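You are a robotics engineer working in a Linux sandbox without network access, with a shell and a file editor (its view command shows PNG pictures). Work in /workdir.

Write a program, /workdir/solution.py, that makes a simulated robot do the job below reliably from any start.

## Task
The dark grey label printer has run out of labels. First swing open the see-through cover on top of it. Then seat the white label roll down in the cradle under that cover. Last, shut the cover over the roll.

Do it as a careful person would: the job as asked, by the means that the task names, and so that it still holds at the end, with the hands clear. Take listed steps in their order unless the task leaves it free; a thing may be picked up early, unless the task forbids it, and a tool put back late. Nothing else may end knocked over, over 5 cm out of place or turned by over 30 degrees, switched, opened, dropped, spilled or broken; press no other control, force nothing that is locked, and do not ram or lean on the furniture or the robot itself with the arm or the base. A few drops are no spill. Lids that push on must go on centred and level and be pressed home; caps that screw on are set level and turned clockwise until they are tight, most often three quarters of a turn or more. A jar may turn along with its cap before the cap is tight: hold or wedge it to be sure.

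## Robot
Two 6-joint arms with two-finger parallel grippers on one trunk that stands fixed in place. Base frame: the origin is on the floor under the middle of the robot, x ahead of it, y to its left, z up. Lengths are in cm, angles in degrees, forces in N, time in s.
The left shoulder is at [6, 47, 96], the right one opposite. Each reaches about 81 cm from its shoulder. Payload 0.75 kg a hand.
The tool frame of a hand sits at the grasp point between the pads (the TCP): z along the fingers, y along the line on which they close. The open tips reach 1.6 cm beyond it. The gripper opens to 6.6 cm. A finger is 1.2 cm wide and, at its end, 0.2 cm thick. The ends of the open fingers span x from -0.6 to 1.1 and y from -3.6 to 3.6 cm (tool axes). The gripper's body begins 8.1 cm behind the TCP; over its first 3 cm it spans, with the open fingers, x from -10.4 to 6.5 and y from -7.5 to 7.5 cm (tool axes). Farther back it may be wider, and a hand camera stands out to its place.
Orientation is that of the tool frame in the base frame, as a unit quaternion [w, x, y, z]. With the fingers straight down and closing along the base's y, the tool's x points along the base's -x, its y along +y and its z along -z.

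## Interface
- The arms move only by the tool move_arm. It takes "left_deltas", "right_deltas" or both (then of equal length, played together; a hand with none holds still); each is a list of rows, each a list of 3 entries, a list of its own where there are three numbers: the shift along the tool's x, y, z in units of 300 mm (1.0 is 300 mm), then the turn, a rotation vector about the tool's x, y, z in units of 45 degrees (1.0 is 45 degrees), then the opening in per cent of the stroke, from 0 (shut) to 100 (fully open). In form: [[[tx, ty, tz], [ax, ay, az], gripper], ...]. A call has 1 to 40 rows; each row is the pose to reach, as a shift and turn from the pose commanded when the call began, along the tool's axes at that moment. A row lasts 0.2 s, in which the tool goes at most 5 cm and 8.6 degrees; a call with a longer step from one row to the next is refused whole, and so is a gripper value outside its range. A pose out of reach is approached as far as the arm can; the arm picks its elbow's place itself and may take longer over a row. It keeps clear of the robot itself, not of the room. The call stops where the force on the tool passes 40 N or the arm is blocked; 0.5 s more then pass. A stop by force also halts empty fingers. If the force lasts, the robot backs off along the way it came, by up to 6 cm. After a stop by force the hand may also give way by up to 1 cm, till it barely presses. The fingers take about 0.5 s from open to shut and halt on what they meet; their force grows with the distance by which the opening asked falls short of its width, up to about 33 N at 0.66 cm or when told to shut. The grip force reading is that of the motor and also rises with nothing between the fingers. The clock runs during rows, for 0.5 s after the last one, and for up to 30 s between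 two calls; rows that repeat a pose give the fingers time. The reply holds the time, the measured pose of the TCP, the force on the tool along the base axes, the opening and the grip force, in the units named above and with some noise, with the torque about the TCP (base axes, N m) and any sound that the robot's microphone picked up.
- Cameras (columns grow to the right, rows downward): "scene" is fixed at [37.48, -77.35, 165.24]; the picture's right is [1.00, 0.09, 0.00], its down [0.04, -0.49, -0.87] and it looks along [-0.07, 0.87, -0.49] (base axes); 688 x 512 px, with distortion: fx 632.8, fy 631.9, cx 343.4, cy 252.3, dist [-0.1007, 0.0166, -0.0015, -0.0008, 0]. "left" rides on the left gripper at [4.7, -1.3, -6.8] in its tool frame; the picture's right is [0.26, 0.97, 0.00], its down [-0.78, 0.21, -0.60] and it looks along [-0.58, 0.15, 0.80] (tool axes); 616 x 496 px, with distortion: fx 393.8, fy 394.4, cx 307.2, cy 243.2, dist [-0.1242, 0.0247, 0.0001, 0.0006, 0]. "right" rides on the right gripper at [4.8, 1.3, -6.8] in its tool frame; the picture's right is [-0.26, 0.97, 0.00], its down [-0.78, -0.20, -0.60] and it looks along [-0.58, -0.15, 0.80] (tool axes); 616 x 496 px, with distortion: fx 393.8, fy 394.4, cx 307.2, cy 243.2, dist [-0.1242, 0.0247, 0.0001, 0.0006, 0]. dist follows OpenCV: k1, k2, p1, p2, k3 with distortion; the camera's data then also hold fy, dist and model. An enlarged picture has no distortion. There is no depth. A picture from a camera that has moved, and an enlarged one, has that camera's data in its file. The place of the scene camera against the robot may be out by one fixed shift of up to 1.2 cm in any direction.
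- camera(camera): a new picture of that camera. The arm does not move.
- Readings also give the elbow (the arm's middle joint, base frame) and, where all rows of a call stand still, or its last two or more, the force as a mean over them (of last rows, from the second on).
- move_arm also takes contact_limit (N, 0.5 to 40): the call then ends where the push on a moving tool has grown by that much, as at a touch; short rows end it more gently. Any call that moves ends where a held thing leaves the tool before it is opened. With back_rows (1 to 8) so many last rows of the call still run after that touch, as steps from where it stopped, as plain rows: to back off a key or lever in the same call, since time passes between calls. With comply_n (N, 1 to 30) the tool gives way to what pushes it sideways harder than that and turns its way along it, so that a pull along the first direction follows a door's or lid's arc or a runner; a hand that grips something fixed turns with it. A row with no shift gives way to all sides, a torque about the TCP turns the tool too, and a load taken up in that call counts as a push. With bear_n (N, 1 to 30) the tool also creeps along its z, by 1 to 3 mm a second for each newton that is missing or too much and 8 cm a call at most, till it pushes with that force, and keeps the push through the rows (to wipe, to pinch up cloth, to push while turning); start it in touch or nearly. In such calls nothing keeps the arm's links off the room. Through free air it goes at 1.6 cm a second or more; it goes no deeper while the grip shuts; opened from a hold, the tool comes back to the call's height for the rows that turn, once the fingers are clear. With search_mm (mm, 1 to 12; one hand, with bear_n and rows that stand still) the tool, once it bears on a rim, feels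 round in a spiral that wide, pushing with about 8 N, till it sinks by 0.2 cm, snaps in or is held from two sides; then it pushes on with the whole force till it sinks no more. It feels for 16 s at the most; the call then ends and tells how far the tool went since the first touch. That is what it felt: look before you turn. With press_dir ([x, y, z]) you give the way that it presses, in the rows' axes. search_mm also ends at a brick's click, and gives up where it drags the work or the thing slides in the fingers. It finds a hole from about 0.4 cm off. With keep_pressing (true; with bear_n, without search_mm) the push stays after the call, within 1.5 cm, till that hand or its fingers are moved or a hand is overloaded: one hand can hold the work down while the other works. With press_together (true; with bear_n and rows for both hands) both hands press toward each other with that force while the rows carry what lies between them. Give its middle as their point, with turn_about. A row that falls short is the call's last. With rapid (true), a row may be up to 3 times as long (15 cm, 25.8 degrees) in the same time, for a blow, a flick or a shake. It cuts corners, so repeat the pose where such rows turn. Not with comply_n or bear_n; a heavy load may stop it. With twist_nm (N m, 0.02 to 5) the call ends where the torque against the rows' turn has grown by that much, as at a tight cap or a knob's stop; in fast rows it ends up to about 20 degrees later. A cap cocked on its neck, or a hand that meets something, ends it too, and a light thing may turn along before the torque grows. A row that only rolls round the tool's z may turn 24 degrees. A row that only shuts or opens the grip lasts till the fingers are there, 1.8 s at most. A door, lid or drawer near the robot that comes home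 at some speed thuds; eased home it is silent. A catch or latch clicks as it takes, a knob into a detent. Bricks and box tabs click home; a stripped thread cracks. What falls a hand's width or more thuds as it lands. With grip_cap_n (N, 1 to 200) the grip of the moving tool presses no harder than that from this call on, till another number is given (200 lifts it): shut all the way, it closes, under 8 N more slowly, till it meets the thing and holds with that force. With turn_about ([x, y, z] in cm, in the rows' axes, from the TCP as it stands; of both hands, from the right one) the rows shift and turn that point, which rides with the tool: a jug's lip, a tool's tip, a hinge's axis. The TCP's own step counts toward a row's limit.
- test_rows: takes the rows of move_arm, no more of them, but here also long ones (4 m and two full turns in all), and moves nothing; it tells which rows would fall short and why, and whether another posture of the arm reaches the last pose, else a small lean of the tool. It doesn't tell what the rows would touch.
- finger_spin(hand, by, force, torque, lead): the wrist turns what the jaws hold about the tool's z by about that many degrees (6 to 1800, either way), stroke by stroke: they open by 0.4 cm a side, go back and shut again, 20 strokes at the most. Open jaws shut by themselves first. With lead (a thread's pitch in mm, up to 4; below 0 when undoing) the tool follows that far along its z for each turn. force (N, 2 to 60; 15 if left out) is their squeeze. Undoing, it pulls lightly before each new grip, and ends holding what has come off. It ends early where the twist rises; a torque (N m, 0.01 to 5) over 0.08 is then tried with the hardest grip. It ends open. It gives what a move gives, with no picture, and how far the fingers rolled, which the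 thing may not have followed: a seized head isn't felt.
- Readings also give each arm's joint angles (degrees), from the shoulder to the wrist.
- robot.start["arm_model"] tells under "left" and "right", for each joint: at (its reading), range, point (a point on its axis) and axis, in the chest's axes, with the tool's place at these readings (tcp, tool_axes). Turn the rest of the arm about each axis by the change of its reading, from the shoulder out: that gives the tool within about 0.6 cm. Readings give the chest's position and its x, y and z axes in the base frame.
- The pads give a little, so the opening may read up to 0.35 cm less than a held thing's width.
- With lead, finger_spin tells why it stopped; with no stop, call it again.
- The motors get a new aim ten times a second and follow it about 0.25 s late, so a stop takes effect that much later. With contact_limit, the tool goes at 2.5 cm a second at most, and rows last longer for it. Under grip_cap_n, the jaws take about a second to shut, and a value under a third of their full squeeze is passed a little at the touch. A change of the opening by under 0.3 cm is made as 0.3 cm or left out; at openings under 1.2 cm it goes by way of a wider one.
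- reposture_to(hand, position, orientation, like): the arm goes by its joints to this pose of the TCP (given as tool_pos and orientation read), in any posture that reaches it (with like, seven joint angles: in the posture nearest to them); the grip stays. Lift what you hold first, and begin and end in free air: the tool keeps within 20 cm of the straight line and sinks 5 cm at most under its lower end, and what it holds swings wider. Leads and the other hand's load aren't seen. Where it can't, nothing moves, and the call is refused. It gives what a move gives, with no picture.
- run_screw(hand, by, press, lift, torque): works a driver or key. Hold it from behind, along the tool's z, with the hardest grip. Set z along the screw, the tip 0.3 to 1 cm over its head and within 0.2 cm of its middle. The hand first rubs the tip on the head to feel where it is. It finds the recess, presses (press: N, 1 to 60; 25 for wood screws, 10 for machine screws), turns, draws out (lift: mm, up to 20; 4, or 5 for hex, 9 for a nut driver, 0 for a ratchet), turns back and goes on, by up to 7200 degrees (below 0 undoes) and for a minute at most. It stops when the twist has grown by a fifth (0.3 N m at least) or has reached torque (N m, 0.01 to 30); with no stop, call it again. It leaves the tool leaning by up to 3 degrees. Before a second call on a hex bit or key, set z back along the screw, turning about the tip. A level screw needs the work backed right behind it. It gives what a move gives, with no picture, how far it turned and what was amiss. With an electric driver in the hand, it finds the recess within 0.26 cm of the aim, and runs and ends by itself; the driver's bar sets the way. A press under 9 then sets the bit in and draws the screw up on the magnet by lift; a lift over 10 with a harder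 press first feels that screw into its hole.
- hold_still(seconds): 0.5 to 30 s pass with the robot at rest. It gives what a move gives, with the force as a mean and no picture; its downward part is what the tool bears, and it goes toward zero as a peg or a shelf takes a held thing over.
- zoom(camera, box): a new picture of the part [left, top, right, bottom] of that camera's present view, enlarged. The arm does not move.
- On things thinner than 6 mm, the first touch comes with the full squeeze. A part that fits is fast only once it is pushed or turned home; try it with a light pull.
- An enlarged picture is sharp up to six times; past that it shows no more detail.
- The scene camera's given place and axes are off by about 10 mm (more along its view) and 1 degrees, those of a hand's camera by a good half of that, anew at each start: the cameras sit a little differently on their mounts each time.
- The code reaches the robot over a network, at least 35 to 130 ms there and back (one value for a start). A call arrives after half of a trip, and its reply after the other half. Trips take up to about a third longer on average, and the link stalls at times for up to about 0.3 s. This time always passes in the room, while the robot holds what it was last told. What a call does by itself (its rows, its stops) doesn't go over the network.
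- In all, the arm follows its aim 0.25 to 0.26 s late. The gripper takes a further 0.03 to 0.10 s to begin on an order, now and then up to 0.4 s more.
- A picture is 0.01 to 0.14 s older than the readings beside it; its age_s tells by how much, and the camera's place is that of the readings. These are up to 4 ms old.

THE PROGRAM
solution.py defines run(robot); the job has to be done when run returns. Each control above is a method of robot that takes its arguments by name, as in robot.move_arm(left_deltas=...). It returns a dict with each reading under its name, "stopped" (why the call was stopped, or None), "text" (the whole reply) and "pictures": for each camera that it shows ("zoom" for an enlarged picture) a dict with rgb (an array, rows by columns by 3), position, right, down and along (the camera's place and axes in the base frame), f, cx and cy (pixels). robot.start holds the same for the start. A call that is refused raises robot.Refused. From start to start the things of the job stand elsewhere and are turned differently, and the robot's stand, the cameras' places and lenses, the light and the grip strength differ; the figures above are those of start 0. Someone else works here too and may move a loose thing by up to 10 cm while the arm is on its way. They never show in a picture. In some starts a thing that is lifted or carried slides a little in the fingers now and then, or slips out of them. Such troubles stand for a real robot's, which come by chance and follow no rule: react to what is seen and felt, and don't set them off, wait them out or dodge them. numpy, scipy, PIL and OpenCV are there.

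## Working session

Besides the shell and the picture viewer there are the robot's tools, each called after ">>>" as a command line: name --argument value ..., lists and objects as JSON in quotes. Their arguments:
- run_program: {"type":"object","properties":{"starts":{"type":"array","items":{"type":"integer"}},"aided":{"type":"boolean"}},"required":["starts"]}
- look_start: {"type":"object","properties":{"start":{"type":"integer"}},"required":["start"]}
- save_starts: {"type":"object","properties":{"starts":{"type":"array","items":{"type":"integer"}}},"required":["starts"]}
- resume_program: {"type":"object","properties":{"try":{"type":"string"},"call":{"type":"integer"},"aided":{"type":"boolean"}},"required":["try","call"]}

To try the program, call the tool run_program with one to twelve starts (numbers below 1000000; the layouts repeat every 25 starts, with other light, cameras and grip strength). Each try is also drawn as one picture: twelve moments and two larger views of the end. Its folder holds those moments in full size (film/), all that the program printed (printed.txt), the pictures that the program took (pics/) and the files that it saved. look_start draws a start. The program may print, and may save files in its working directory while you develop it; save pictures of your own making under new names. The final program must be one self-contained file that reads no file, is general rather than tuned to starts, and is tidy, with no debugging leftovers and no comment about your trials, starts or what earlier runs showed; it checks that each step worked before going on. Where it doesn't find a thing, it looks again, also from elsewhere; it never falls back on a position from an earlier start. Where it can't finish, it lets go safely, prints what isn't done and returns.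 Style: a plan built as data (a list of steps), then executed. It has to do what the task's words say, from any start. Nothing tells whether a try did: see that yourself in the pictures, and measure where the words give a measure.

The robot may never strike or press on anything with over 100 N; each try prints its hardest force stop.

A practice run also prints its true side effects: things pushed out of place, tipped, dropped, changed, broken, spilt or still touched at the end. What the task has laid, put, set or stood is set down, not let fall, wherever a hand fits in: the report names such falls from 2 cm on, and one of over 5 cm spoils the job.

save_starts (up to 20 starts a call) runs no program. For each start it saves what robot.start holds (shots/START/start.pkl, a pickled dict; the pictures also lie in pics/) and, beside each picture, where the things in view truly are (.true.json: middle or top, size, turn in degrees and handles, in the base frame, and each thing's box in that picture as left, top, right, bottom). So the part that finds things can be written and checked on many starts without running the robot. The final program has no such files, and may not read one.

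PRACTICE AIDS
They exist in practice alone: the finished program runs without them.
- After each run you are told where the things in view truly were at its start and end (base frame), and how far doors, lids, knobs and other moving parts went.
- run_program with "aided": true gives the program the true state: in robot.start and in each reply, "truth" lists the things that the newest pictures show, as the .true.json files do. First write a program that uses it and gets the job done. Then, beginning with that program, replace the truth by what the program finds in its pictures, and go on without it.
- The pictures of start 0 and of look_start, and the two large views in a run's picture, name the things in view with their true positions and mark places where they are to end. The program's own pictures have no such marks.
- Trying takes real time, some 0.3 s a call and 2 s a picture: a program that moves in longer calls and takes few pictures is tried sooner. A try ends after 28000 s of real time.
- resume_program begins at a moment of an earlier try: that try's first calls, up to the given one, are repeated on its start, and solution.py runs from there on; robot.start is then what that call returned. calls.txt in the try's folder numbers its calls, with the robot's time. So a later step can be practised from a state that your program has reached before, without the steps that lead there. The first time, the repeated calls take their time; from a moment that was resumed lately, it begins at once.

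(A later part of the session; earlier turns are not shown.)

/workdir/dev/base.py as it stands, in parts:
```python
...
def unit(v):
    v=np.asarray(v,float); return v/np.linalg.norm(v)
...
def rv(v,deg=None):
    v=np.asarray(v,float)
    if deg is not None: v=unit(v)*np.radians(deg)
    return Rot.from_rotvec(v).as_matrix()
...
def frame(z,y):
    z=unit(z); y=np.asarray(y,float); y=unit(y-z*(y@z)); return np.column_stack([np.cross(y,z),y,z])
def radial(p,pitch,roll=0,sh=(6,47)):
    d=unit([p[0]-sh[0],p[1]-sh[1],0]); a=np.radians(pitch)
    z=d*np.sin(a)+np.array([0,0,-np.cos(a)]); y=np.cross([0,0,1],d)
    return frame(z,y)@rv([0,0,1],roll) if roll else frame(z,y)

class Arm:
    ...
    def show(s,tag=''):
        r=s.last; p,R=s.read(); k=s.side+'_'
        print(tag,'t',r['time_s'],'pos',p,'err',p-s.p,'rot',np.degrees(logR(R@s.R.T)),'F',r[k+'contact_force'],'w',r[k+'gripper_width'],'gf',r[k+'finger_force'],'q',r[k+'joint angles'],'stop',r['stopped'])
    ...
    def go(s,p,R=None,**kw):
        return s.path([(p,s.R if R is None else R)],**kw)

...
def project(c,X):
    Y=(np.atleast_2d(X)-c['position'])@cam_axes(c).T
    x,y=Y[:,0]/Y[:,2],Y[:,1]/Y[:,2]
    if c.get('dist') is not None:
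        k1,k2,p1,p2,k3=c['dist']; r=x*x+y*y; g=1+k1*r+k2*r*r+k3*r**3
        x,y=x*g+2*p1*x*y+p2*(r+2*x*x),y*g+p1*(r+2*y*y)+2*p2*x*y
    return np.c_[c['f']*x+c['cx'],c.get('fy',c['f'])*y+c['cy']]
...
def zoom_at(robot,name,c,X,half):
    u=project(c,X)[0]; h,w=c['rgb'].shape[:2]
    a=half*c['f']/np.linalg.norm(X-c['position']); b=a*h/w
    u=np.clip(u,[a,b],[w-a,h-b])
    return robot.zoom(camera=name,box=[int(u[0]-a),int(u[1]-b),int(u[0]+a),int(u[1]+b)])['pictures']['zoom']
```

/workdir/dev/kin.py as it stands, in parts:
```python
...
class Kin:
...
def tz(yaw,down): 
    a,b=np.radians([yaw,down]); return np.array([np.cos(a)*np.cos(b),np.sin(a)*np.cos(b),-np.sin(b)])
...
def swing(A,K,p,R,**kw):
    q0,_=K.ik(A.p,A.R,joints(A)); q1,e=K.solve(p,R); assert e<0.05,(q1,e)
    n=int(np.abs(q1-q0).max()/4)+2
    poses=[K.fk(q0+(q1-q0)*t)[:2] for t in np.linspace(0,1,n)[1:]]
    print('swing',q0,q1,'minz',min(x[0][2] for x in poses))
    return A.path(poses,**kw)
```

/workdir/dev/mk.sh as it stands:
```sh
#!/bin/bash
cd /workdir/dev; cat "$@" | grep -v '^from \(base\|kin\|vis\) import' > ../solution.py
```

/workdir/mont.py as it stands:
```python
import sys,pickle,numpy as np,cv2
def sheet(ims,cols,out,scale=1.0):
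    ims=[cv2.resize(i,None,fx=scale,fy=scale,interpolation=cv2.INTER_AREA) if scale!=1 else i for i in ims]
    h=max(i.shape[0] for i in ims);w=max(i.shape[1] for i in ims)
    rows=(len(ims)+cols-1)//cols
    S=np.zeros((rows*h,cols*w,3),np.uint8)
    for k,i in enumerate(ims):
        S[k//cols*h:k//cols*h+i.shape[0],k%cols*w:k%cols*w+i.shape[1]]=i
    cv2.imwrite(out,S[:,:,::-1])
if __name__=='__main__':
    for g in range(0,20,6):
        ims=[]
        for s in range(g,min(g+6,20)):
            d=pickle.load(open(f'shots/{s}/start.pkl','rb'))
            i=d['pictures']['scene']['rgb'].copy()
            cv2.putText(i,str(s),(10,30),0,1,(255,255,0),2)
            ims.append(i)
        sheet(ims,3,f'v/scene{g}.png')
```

>>> run_program --starts '[8]' --aided true

```text
start 8: the program ran to its end; ended at 59 s after 58 calls; force stops 0; side effects: none; picture: runs/004_start8/film.png
truly, at the start (base frame, cm): label printer roll cover middle [48.0, 1.1, 104.2], turned to -0.0 degrees (shut 0.0, open 90.0); label roll middle [46.5, 32.6, 93.1], turned -159.0 degrees; label printer roll cradle top [48.0, -0.2, 98.5], turned -180.0 degrees; label printer print button middle [43.5, 8.5, 98.8], slid to -0.0 (shut 0.0, open 0.4); label printer product dial middle [52.2, 8.0, 99.6], turned to 0.0 degrees (shut 0.0, open 120.0); label printer middle [48.0, 6.7, 96.2], turned -180.0 degrees; label printer cord middle [53.3, -7.1, 92.0]
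truly, at the end (base frame, cm): label printer roll cover middle [48.1, 0.6, 104.2], turned to -0.0 degrees (shut 0.0, open 90.0); label roll middle [46.5, 32.6, 93.1], turned -159.0 degrees; label printer roll cradle top [48.2, -0.8, 98.5], turned -176.0 degrees; label printer print button middle [43.0, 7.6, 98.9], slid to -0.0 (shut 0.0, open 0.4); label printer middle [47.7, 6.2, 96.2], turned -176.0 degrees; label printer product dial middle [51.8, 7.7, 99.6], turned to 0.0 degrees (shut 0.0, open 120.0); label printer cord middle [53.9, -7.6, 92.5]; wax marker middle [61.2, -17.3, 91.3], turned -158.0 degrees; label printer plug middle [70.3, -8.0, 92.1], turned -88.0 degrees
truly, parts that move: label printer roll cover turns from 0 (shut) to 90 (open) degrees: -0 at the start, -0 to -0 on the way, -0 at the end; label printer print button slides from 0 (shut) to 4 (open) mm: -0 at the start, -0 to -0 on the way, -0 at the end; label printer product dial turns from 0 (shut) to 120 (open) degrees: 0 at the start, 0 to 0 on the way, 0 at the end; wipes tub lid turns from 0 (shut) to 120 (open) degrees: -0 at the start, -0 to -0 on the way, -0 at the end
47.7, 6.2, 96.2]
90 t 36.4 pos [ 43.03  -9.96 107.24] err [0.03 0.24 0.04] rot [ 0.12 -0.06  0.36] F [-9.0, 22.4, -2.2] w 0.0 gf 26.3 q [68.3, 37.3, 0.0, 60.1, -76.0, 43.5, -95.3] stop None
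   cover -0.0 [47.7, 6.2, 96.2]
95 t 37.9 pos [ 42.91 -10.63 106.76] err [-0.09  0.26  0.04] rot [0.28 0.28 0.2 ] F [-8.1, 19.5, -1.2] w 0.0 gf 25.7 q [68.3, 38.2, 0.0, 59.2, -75.4, 42.2, -96.0] stop None
   cover -0.0 [47.7, 6.2, 96.2]
85 t 39.9 pos [ 43.12  -9.85 105.76] err [ 0.12 -0.38 -1.86] rot [ 1.4   0.49 -0.16] F [9.1, -20.7, -0.1] w 0.0 gf 25.5 q [68.3, 38.2, 0.0, 60.7, -76.2, 44.0, -94.9] stop None
   cover -0.0 [47.7, 6.2, 96.2]
75 t 41.8 pos [ 43.11  -8.41 105.98] err [ 0.11 -0.51 -2.29] rot [ 1.95  0.61 -0.2 ] F [9.9, -25.0, -1.3] w 0.0 gf 26.0 q [68.3, 36.2, 0.0, 63.6, -76.9, 46.0, -93.7] stop None
   cover -0.0 [47.7, 6.2, 96.2]
60 t 44.1 pos [ 43.01  -5.93 106.7 ] err [ 0.01 -0.53 -2.  ] rot [ 1.82  0.62 -0.54] F [7.9, -22.1, 0.3] w 0.0 gf 26.1 q [68.1, 32.3, 0.0, 69.0, -78.6, 48.4, -90.5] stop None
   cover -0.0 [47.7, 6.2, 96.2]
45 t 46.4 pos [ 43.01  -3.42 106.54] err [ 0.01 -0.54 -1.94] rot [ 1.83  0.67 -0.47] F [8.4, -21.4, -0.6] w 0.0 gf 25.6 q [67.9, 29.4, 0.0, 74.3, -80.2, 51.1, -86.9] stop None
   cover -0.0 [47.7, 6.2, 96.2]
30 t 48.7 pos [ 43.07  -1.01 105.83] err [ 0.07 -0.51 -1.77] rot [ 1.62  0.77 -0.32] F [7.5, -17.2, -2.1] w 0.0 gf 25.5 q [67.5, 27.2, 0.0, 79.5, -82.2, 53.4, -82.3] stop None
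   cover -0.0 [47.7, 6.2, 96.2]
15 t 50.9 pos [ 42.94   1.21 105.75] err [-0.06 -0.36 -0.4 ] rot [ 0.67 -0.38 -0.68] F [7.0, -16.8, 3.4] w 0.0 gf 25.9 q [67.4, 25.0, 0.0, 84.2, -84.9, 56.0, -77.4] stop None
   cover -0.0 [47.7, 6.2, 96.2]
5 t 52.8 pos [ 43.07   2.31 105.74] err [ 0.07 -0.41  0.85] rot [-0.04 -1.17 -0.51] F [6.2, -15.5, 8.7] w 0.0 gf 26.0 q [67.2, 24.5, 0.0, 85.7, -86.1, 58.0, -74.8] stop None
   cover -0.0 [47.7, 6.2, 96.2]
0 t 54.3 pos [ 43.07   2.87 105.77] err [ 0.07 -0.33  1.57] rot [-0.82 -1.71 -0.63] F [6.1, -14.6, 11.1] w 0.0 gf 25.9 q [67.2, 24.1, 0.0, 86.6, -86.6, 58.9, -73.0] stop None
   cover -0.0 [47.7, 6.2, 96.2]
-4 t 55.8 pos [ 43.11   3.31 105.76] err [ 0.11 -0.23  2.14] rot [-0.99 -2.12 -0.35] F [4.8, -10.1, 13.4] w 0.0 gf 25.5 q [67.2, 24.0, 0.0, 87.1, -87.2, 60.0, -71.9] stop None
   cover -0.0 [47.7, 6.2, 96.2]
 t 58.5 pos [ 36.18   2.89 102.92] err [ 0.18 -0.31 -1.28] rot [ 1.56  0.39 -0.03] F [6.7, -16.3, -3.5] w 0.0 gf 25.5 q [75.5, 22.6, 0.0, 93.4, -83.7, 66.4, -69.5] stop None
   cover -0.0 [47.7, 6.2, 96.2]
```

```bash
cd /workdir; head -26 runs/004_start8/printed.txt; python3 - <<'E'
import pickle,cv2,glob
from mont import sheet
l=pickle.load(open('runs/004_start8/log.pkl','rb'))
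z=[cv2.imread(x)[:,:,::-1] for x in sorted(glob.glob('runs/004_start8/pics/*zoom.png'))]
sheet([l[i][2]['rgb'] for i in (0,1,2,3,5,7)]+z,3,'v/a.png',0.8)
E
```

```text
swing [ 49.47  13.38  41.65   0.1  125.48  49.48] [ 75.65  14.92  75.27 -74.25  71.28 -95.04] minz 116.67506229815419
 t 8.6 pos [ 35.84   3.58 118.72] err [-0.16  0.37  0.52] rot [-0.9   0.09  0.71] F [-0.2, -2.4, 5.8] w 0.0 gf 25.3 q [75.8, 14.4, 0.0, 75.0, -74.2, 72.1, -94.7] stop None
   cover -0.0 [48.0, 6.7, 96.2]
 t 10.7 pos [ 35.91   3.23 104.8 ] err [-0.09  0.03  0.6 ] rot [-0.46 -0.26  0.32] F [0.2, -3.5, 5.6] w 0.0 gf 25.9 q [75.8, 20.5, 0.0, 93.5, -83.5, 67.1, -69.4] stop None
   cover -0.0 [48.0, 6.7, 96.2]
 t 12.8 pos [ 40.65   3.47 104.35] err [-0.35  0.27  0.15] rot [-0.22  0.05  0.21] F [-8.0, 14.7, 0.0] w 0.0 gf 25.9 q [69.8, 22.8, 0.0, 90.4, -84.9, 61.5, -71.3] stop None
   cover -0.0 [48.0, 6.7, 96.2]
 t 14.7 pos [ 42.18   3.15 104.35] err [-0.82 -0.05  0.15] rot [-0.19  0.21 -0.2 ] F [-16.9, 20.6, 0.6] w 0.0 gf 25.8 q [68.0, 24.0, 0.0, 88.3, -85.1, 59.5, -72.6] stop None
   cover 0.0 [47.9, 6.7, 96.3]
5 t 16.3 pos [ 42.17   2.49 104.45] err [-0.83 -0.23 -0.44] rot [ 0.06  0.71 -0.51] F [-11.7, 11.4, -3.2] w 0.0 gf 25.9 q [68.0, 24.2, 0.0, 87.4, -84.5, 58.2, -74.0] stop None
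   cover 0.0 [47.6, 6.3, 96.2]
10 t 17.8 pos [ 42.38   2.09 105.08] err [-0.62 -0.08 -0.46] rot [ 0.46  0.52 -0.11] F [-10.9, 12.7, -3.6] w 0.0 gf 25.9 q [67.8, 24.2, 0.0, 86.2, -84.2, 57.5, -75.8] stop None
   cover 0.0 [47.6, 6.2, 96.2]
20 t 19.7 pos [ 42.79   1.08 106.7 ] err [-0.21  0.15  0.01] rot [0.18 0.07 0.17] F [-8.1, 15.1, -2.0] w 0.0 gf 26.1 q [67.5, 24.3, 0.0, 83.2, -83.4, 55.8, -79.0] stop None
   cover -0.0 [47.7, 6.2, 96.2]
30 t 21.6 pos [ 42.92  -0.2  107.64] err [-0.08  0.3   0.04] rot [ 0.4  -0.02  0.4 ] F [-7.2, 16.4, -3.4] w 0.0 gf 25.7 q [67.5, 25.0, 0.0, 80.2, -82.2, 54.2, -82.4] stop None
   cover -0.0 [47.7, 6.2, 96.2]
25 t 23.0 pos [ 42.86   0.01 107.06] err [-0.14 -0.22 -0.12] rot [ 0.04  0.1  -0.42] F [3.4, -8.1, 3.8] w 0.0 gf 25.6 q [67.5, 25.0, 0.0, 81.3, -82.9, 54.2, -80.7] stop None
   cover -0.0 [47.7, 6.2, 96.2]
20 t 24.5 pos [ 42.89   0.72 106.32] err [-0.11 -0.21 -0.37] rot [ 0.24  0.23 -0.07] F [5.7, -9.6, 2.4] w 0.0 gf 25.7 q [67.5, 25.0, 0.0, 82.7, -83.4, 55.4, -79.1] stop None
   cover -0.0 [47.7, 6.2, 96.2]
40 t 27.0 pos [ 42.99  -1.76 108.38] err [-0.01  0.3   0.13] rot [0.36 0.02 0.4 ] F [-6.7, 12.8, -0.2] w 0.0 gf 25.9 q [67.6, 26.3, 0.0, 76.5, -80.8, 52.5, -85.5] stop None
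   cover -0.0 [47.7, 6.2, 96.2]
50 t 28.9 pos [ 43.    -3.31 108.67] err [0.   0.4  0.05] rot [ 0.45 -0.15  0.4 ] F [-7.8, 18.2, -2.5] w 0.0 gf 25.5 q [67.8, 27.9, 0.0, 73.4, -79.9, 50.9, -88.0] stop None
   cover -0.0 [47.7, 6.2, 96.2]
60 t 30.8 pos [ 43.08  -5.03 108.68] err [ 0.08  0.37 -0.02] rot [ 0.24 -0.15  0.41] F [-7.6, 19.8, -3.0] w 0.0 gf 25.8 q [67.9, 30.1, 0.0, 69.7, -78.6, 49.1, -90.3] stop None
```

View /workdir/v/a.png

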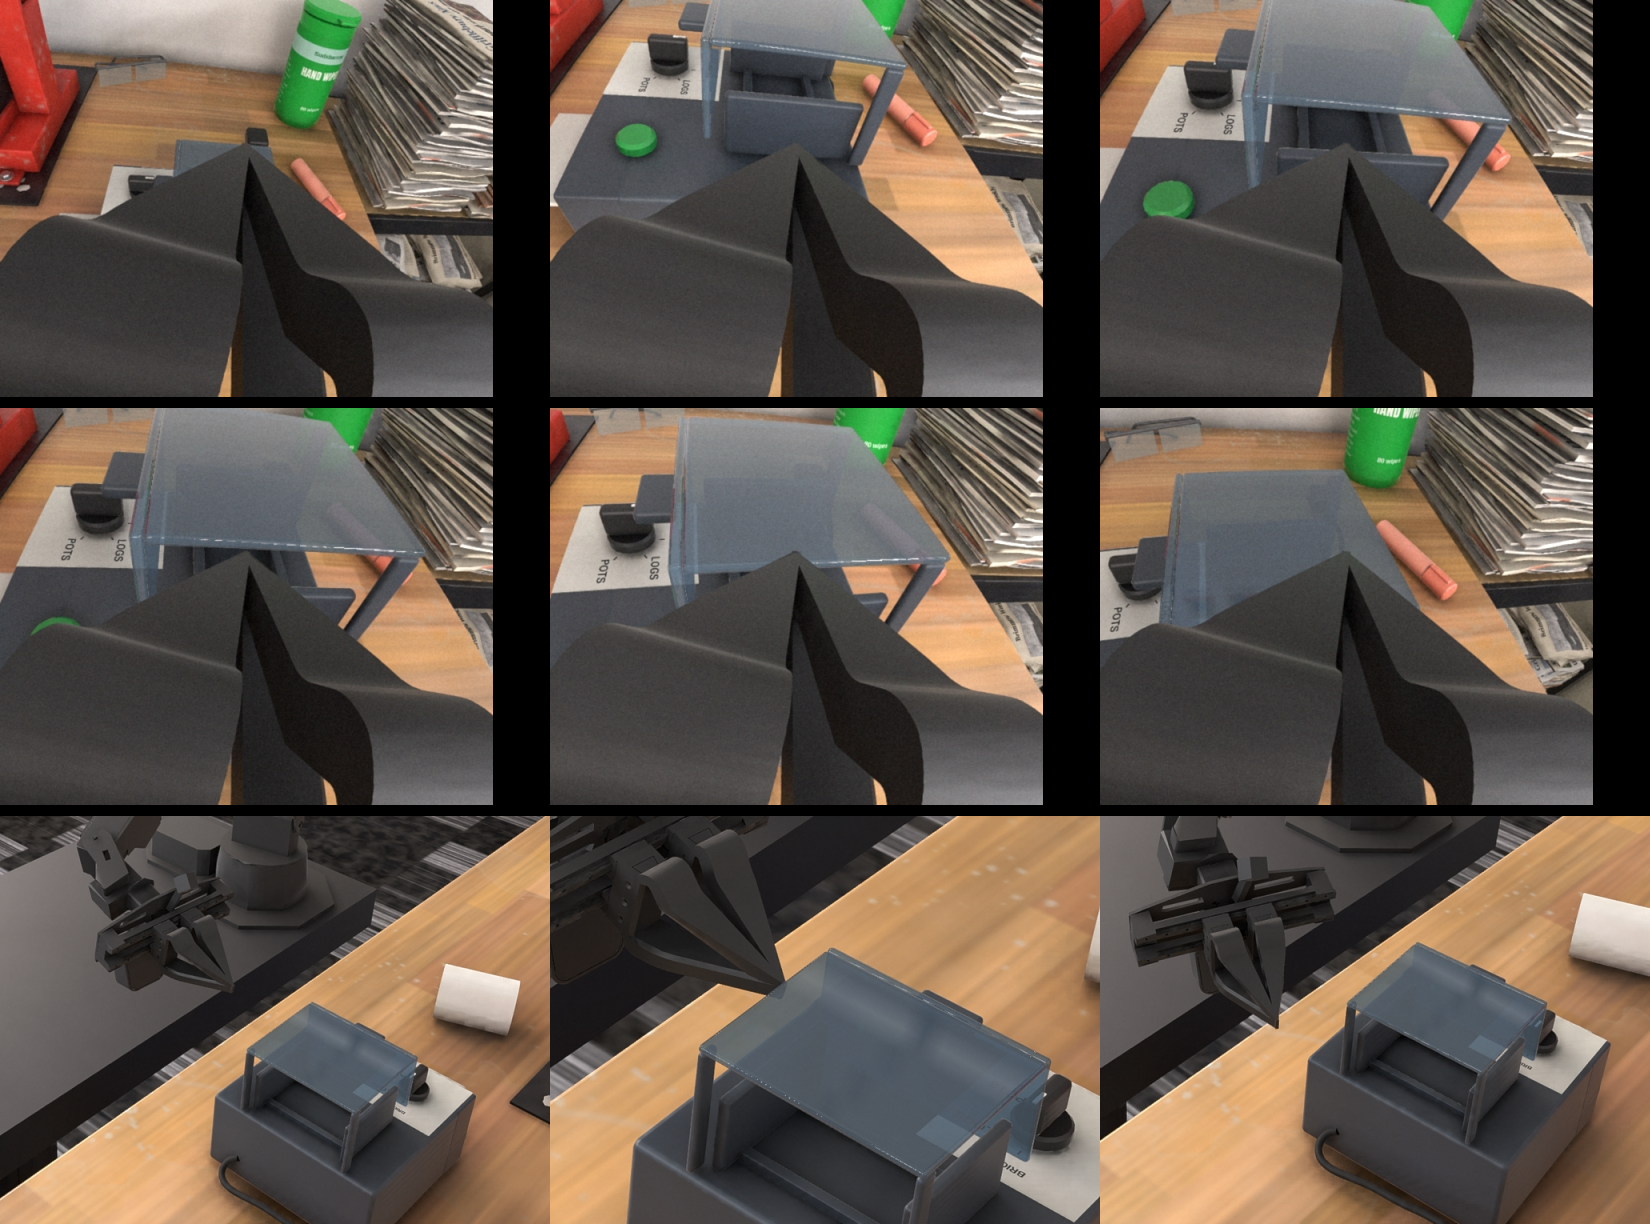

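```bash
cd /workdir/dev; cat > t1.py <<'E'
from base import *
from scipy.optimize import least_squares
l=pickle.load(open('../runs/004_start8/log.pkl','rb'))
O=np.array([48,-5,98.5])
def pnp(i,off,pts):
    tag,r,c=l[i]
    X=np.array([p[0] for p in pts])+O; U=(np.array([p[1] for p in pts])-off)/0.8
    p=np.array(r['left_tool_pos'])
    def cam(x):
        d=dict(c); R=rv(x[:3])
        for a in('right','down','along'): d[a]=R@c[a]
        d['position']=p+R@(c['position']-p)+x[3:]; return d
    s=least_squares(lambda x:(project(cam(x),X)-U).ravel(),np.zeros(6))
    print(tag,np.degrees(s.x[:3]),s.x[3:],s.fun)
pnp(1,(550,0),[((-4.5,13.5,.8),(636,137)),((-5.5,0,7.2),(906,67)),((-5.5,9.6,7.2),(702,35)),((0.2,17,0),(603,96)),((8.2,17,0),(623,37)),((0.2,9,0),(719,101)),((-8.5,17,0),(555,196)),((-4.8,0.9,4),(862,105)),((-4.8,8.6,4),(727,93)),((-5.5,9.6,1.7),(706,138))])
pnp(2,(1100,0),[((-4.5,13.5,.8),(1168,197)),((-5.5,0,7.2),(1511,120)),((-5.5,9.6,7.2),(1246,96)),((0.2,17,0),(1137,137)),((8.2,17,0),(1167,64)),((0.2,9,0),(1271,142)),((-4.8,0.9,4),(1447,158)),((-4.8,8.6,4),(1279,151))])
E
python3 t1.py
```

```text
pre [ 3.48 -1.06 -6.84] [-1.61 -1.45  1.05] [ 1.06 -4.28  0.36 -3.21  2.32  4.33 -4.87 -2.    3.21  2.89 -1.04 -0.46  0.48  1.27  2.04  1.66 -2.52  1.51 -1.38 -2.24]
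near [ 4.42 -0.97 -5.82] [-1.63 -1.71  1.02] [ 5.96 -3.49 -1.75 -2.57 -0.33 -0.73 -5.26  0.27  0.44  0.25  0.74 -0.48  2.67  3.87 -2.25  3.15]
```

```bash
cd /workdir; python3 - <<'E'
import pickle,cv2,glob
from mont import sheet
sheet([pickle.load(open(f'shots/{s}/start.pkl','rb'))['pictures']['left']['rgb'] for s in range(20)],5,'v/a.png',0.6)
E
cd dev; cat > ex4.py <<'E'
def run(robot):
    L=Arm(robot,'left'); K=Kin(robot.start['arm_model']['left'])
    sc=robot.start['pictures']['scene']
    log=[]
    p=np.array([36,22,116.])
    R=frame(tz(-70,120),[1,0.3,0]); 
    R=radial(p,-15)
    swing(L,K,p+[0,20,-3],radial(p+[0,20,0],-20),hold=2); L.show()
    for g in (100,70,40,10,0):
        L.go(L.p,grip=g,hold=4); L.show(); log.append((g,L.last,robot.camera(camera='left')['pictures']['left']))
    p=np.array([36,15,118.])
    v=unit(p-sc['position'])
    for g,R in [(100,frame(np.cross(v,[0,0,1])*np.sign(np.cross(v,[0,0,1])[0]),v)),(100,frame(np.cross(v,[0,0,1])*np.sign(np.cross(v,[0,0,1])[0]),np.cross(v,np.cross(v,[0,0,1]))))]:
        swing(L,K,p,R,grip=g,hold=2); L.show()
        log.append((g,L.last,zoom_at(robot,'scene',sc,p-8*R[:,2],17)))
        log.append((g,L.last,zoom_at(robot,'scene',sc,p-2*R[:,2],8)))
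    pickle.dump(log,open('log.pkl','wb'))
E
./mk.sh base.py kin.py ex4.py
```

```text
(no output)
```

>>> run_program --starts '[1]'

```text
start 1: the program ran to its end; ended at 37 s after 18 calls; force stops 0; side effects: none; picture: runs/005_start1/film.png
truly, at the start (base frame, cm): label printer roll cover middle [48.0, 6.1, 104.2], turned to -0.0 degrees (shut 0.0, open 90.0); label roll middle [35.7, 30.7, 93.1], turned -27.0 degrees; label printer roll cradle top [48.0, 4.8, 98.5], turned -180.0 degrees; label printer print button middle [43.5, 13.5, 98.8], slid to -0.0 (shut 0.0, open 0.4); label printer product dial middle [52.2, 13.0, 99.6], turned to 0.0 degrees (shut 0.0, open 120.0); label printer middle [48.0, 11.7, 96.2], turned -180.0 degrees; label printer cord middle [53.3, -2.1, 92.0]
truly, at the end (base frame, cm): label printer roll cover middle [48.0, 6.1, 104.2], turned to -0.0 degrees (shut 0.0, open 90.0); label roll middle [35.7, 30.7, 93.1], turned -27.0 degrees; label printer roll cradle top [48.0, 4.8, 98.5], turned -180.0 degrees; label printer product dial middle [52.2, 13.0, 99.6], turned to 0.0 degrees (shut 0.0, open 120.0); label printer middle [48.0, 11.7, 96.2], turned -180.0 degrees; label printer cord middle [53.3, -2.1, 92.0]
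truly, parts that move: label printer roll cover turns from 0 (shut) to 90 (open) degrees: -0 at the start, -0 to -0 on the way, -0 at the end; label printer print button slides from 0 (shut) to 4 (open) mm: -0 at the start, -0 to -0 on the way, -0 at the end; label printer product dial turns from 0 (shut) to 120 (open) degrees: 0 at the start, 0 to 0 on the way, 0 at the end; briquette press ram slides from -2 (shut) to 50 (open) mm: 0 at the start, 0 to 0 on the way, 0 at the end
swing [ 49.06   7.6   50.07   0.09 123.01  48.95] [  9.47   3.75  74.29   0.   122.01  -0.04] minz 113.00005477749073
 t 3.6 pos [ 36.43  41.82 112.43] err [ 0.43 -0.18 -0.57] rot [-0.42  1.08 -0.  ] F [18.6, -4.8, 9.3] w 6.6 gf 0.2 q [9.3, 5.1, 0.0, 73.9, 0.6, 122.1, 0.0] stop None
 t 5.2 pos [ 36.41  41.84 112.43] err [ 0.41 -0.16 -0.57] rot [-0.42  1.08 -0.  ] F [17.2, -4.1, 9.2] w 6.6 gf 0.0 q [9.3, 5.0, 0.0, 74.0, 0.6, 122.1, 0.0] stop None
 t 7.1 pos [ 36.39  41.85 112.44] err [ 0.39 -0.15 -0.56] rot [-0.4   1.07  0.11] F [11.0, -3.2, 2.4] w 4.6 gf 0.1 q [9.3, 5.0, 0.0, 74.0, 0.6, 122.1, -0.1] stop None
 t 9.0 pos [ 36.34  41.87 112.44] err [ 0.34 -0.13 -0.56] rot [-0.39  1.19  0.11] F [15.9, -3.9, 8.7] w 2.6 gf 0.1 q [9.3, 5.0, 0.0, 74.1, 0.6, 122.1, -0.1] stop None
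 t 10.9 pos [ 36.34  41.92 112.46] err [ 0.34 -0.08 -0.54] rot [-0.4   1.07  0.11] F [5.9, -2.4, -0.6] w 0.6 gf 0.0 q [9.2, 4.9, 0.0, 74.1, 0.6, 122.1, -0.1] stop None
 t 12.6 pos [ 36.35  41.92 112.45] err [ 0.35 -0.08 -0.55] rot [-0.4   1.07  0.11] F [15.6, -3.3, 7.6] w 0.0 gf 26.1 q [9.2, 4.9, 0.0, 74.2, 0.6, 122.1, -0.1] stop None
swing [  9.46   3.74  74.3    0.01 122.01  -0.04] [ 73.92   7.38  96.04 -90.05  89.65 144.55] minz 110.66934856694093
 t 21.2 pos [ 36.1   15.38 118.41] err [0.1  0.38 0.41] rot [-0.38 -0.17  0.35] F [1.0, -2.0, 4.9] w 6.59 gf 0.1 q [73.7, 6.8, 0.0, 96.0, -90.1, 89.8, 144.5] stop None
swing [ 73.93   7.38  96.05 -90.05  89.66 144.56] [  73.92    7.36   96.09  -90.11   89.67 -125.41] minz 117.99880971533582
 t 36.6 pos [ 35.88  15.1  118.2 ] err [-0.12  0.1   0.2 ] rot [-0.39 -0.19  0.08] F [-0.8, 4.3, 0.8] w 6.59 gf 0.0 q [74.1, 7.1, 0.0, 96.1, -90.2, 89.9, -125.2] stop None
```

View /workdir/v/a.png

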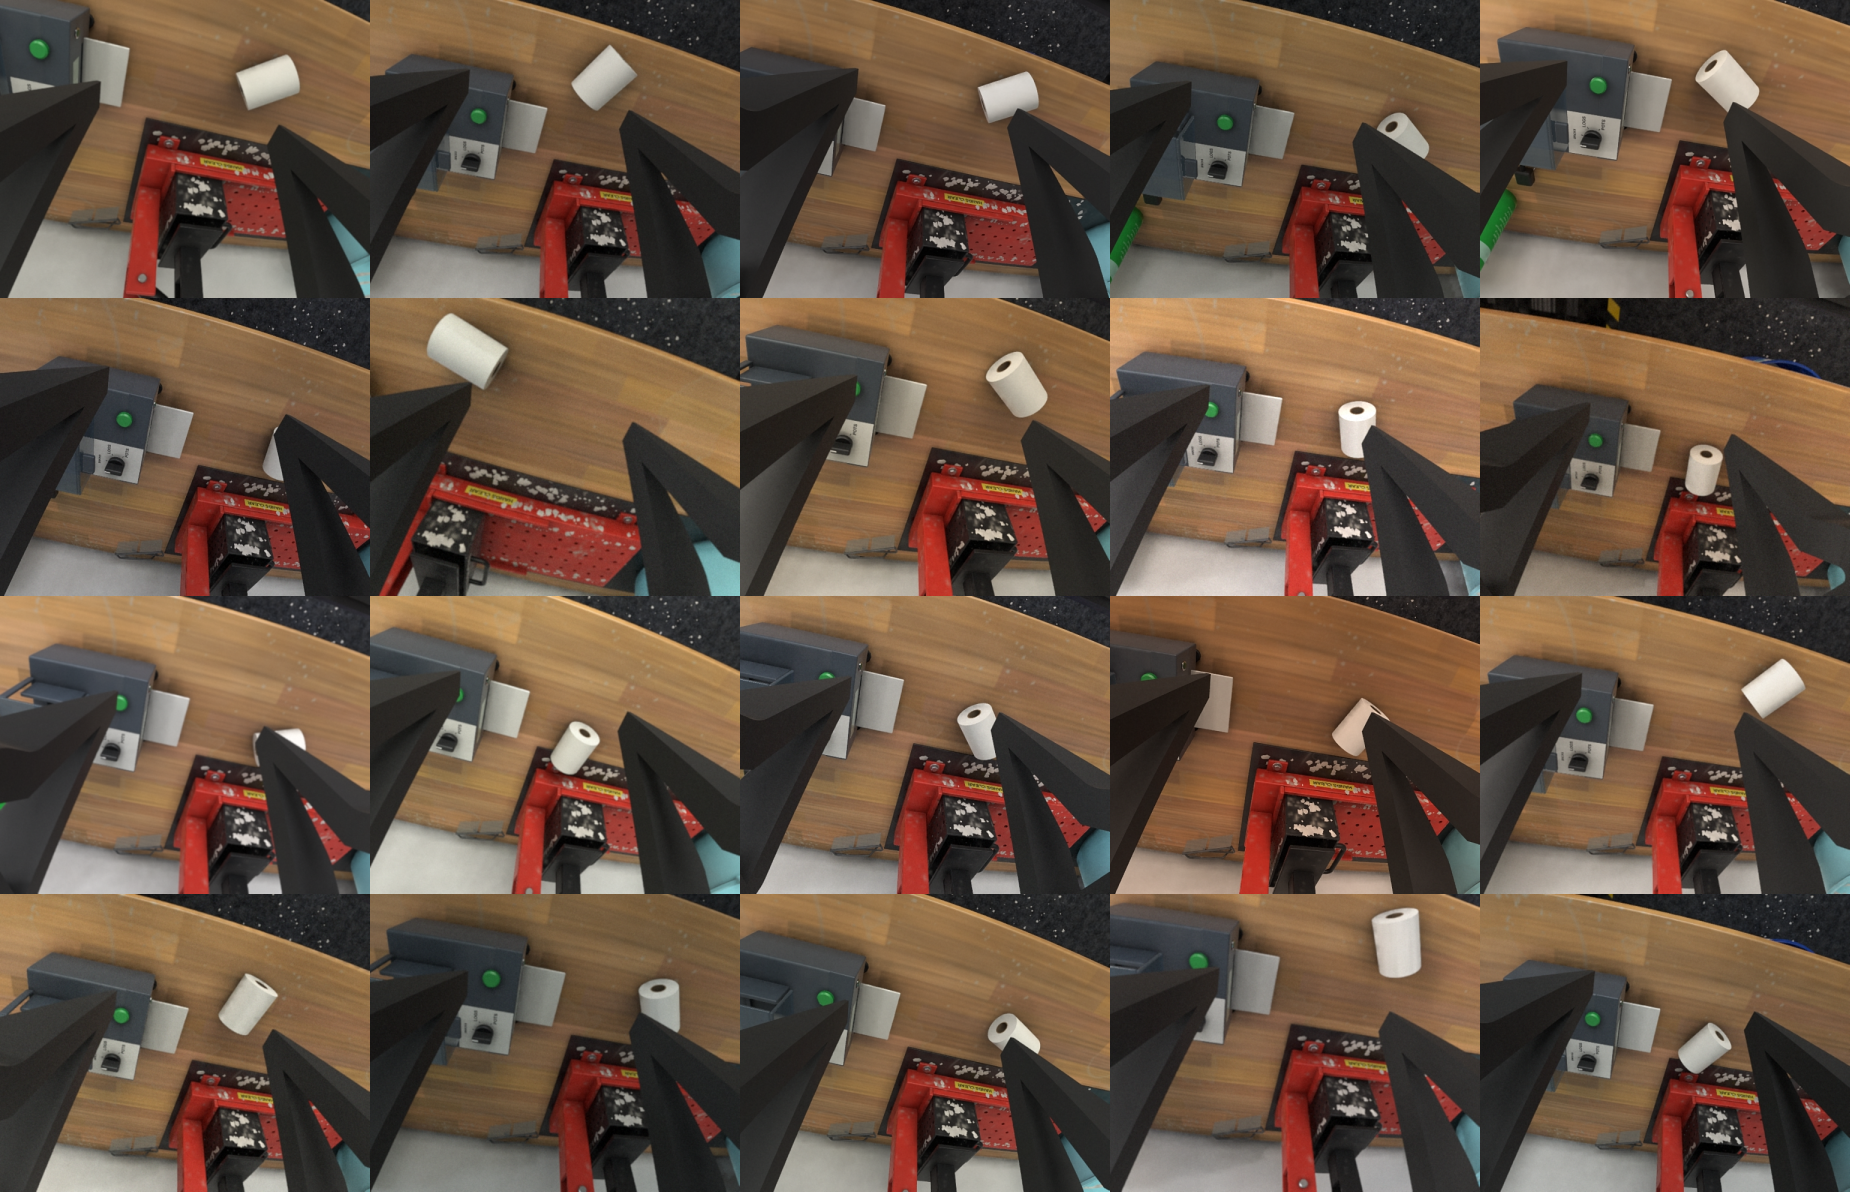

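```bash
cd /workdir; python3 - <<'E'
import pickle,cv2,glob
from mont import sheet
l=pickle.load(open('runs/005_start1/log.pkl','rb'))
sheet([x[2]['rgb'] for x in l[:5]],3,'v/a.png')
import numpy as np
sheet([(255*(x[2]['rgb']/255)**0.6).astype(np.uint8) for x in l[5:]],2,'v/b.png')
E
```

```text
(no output)
```

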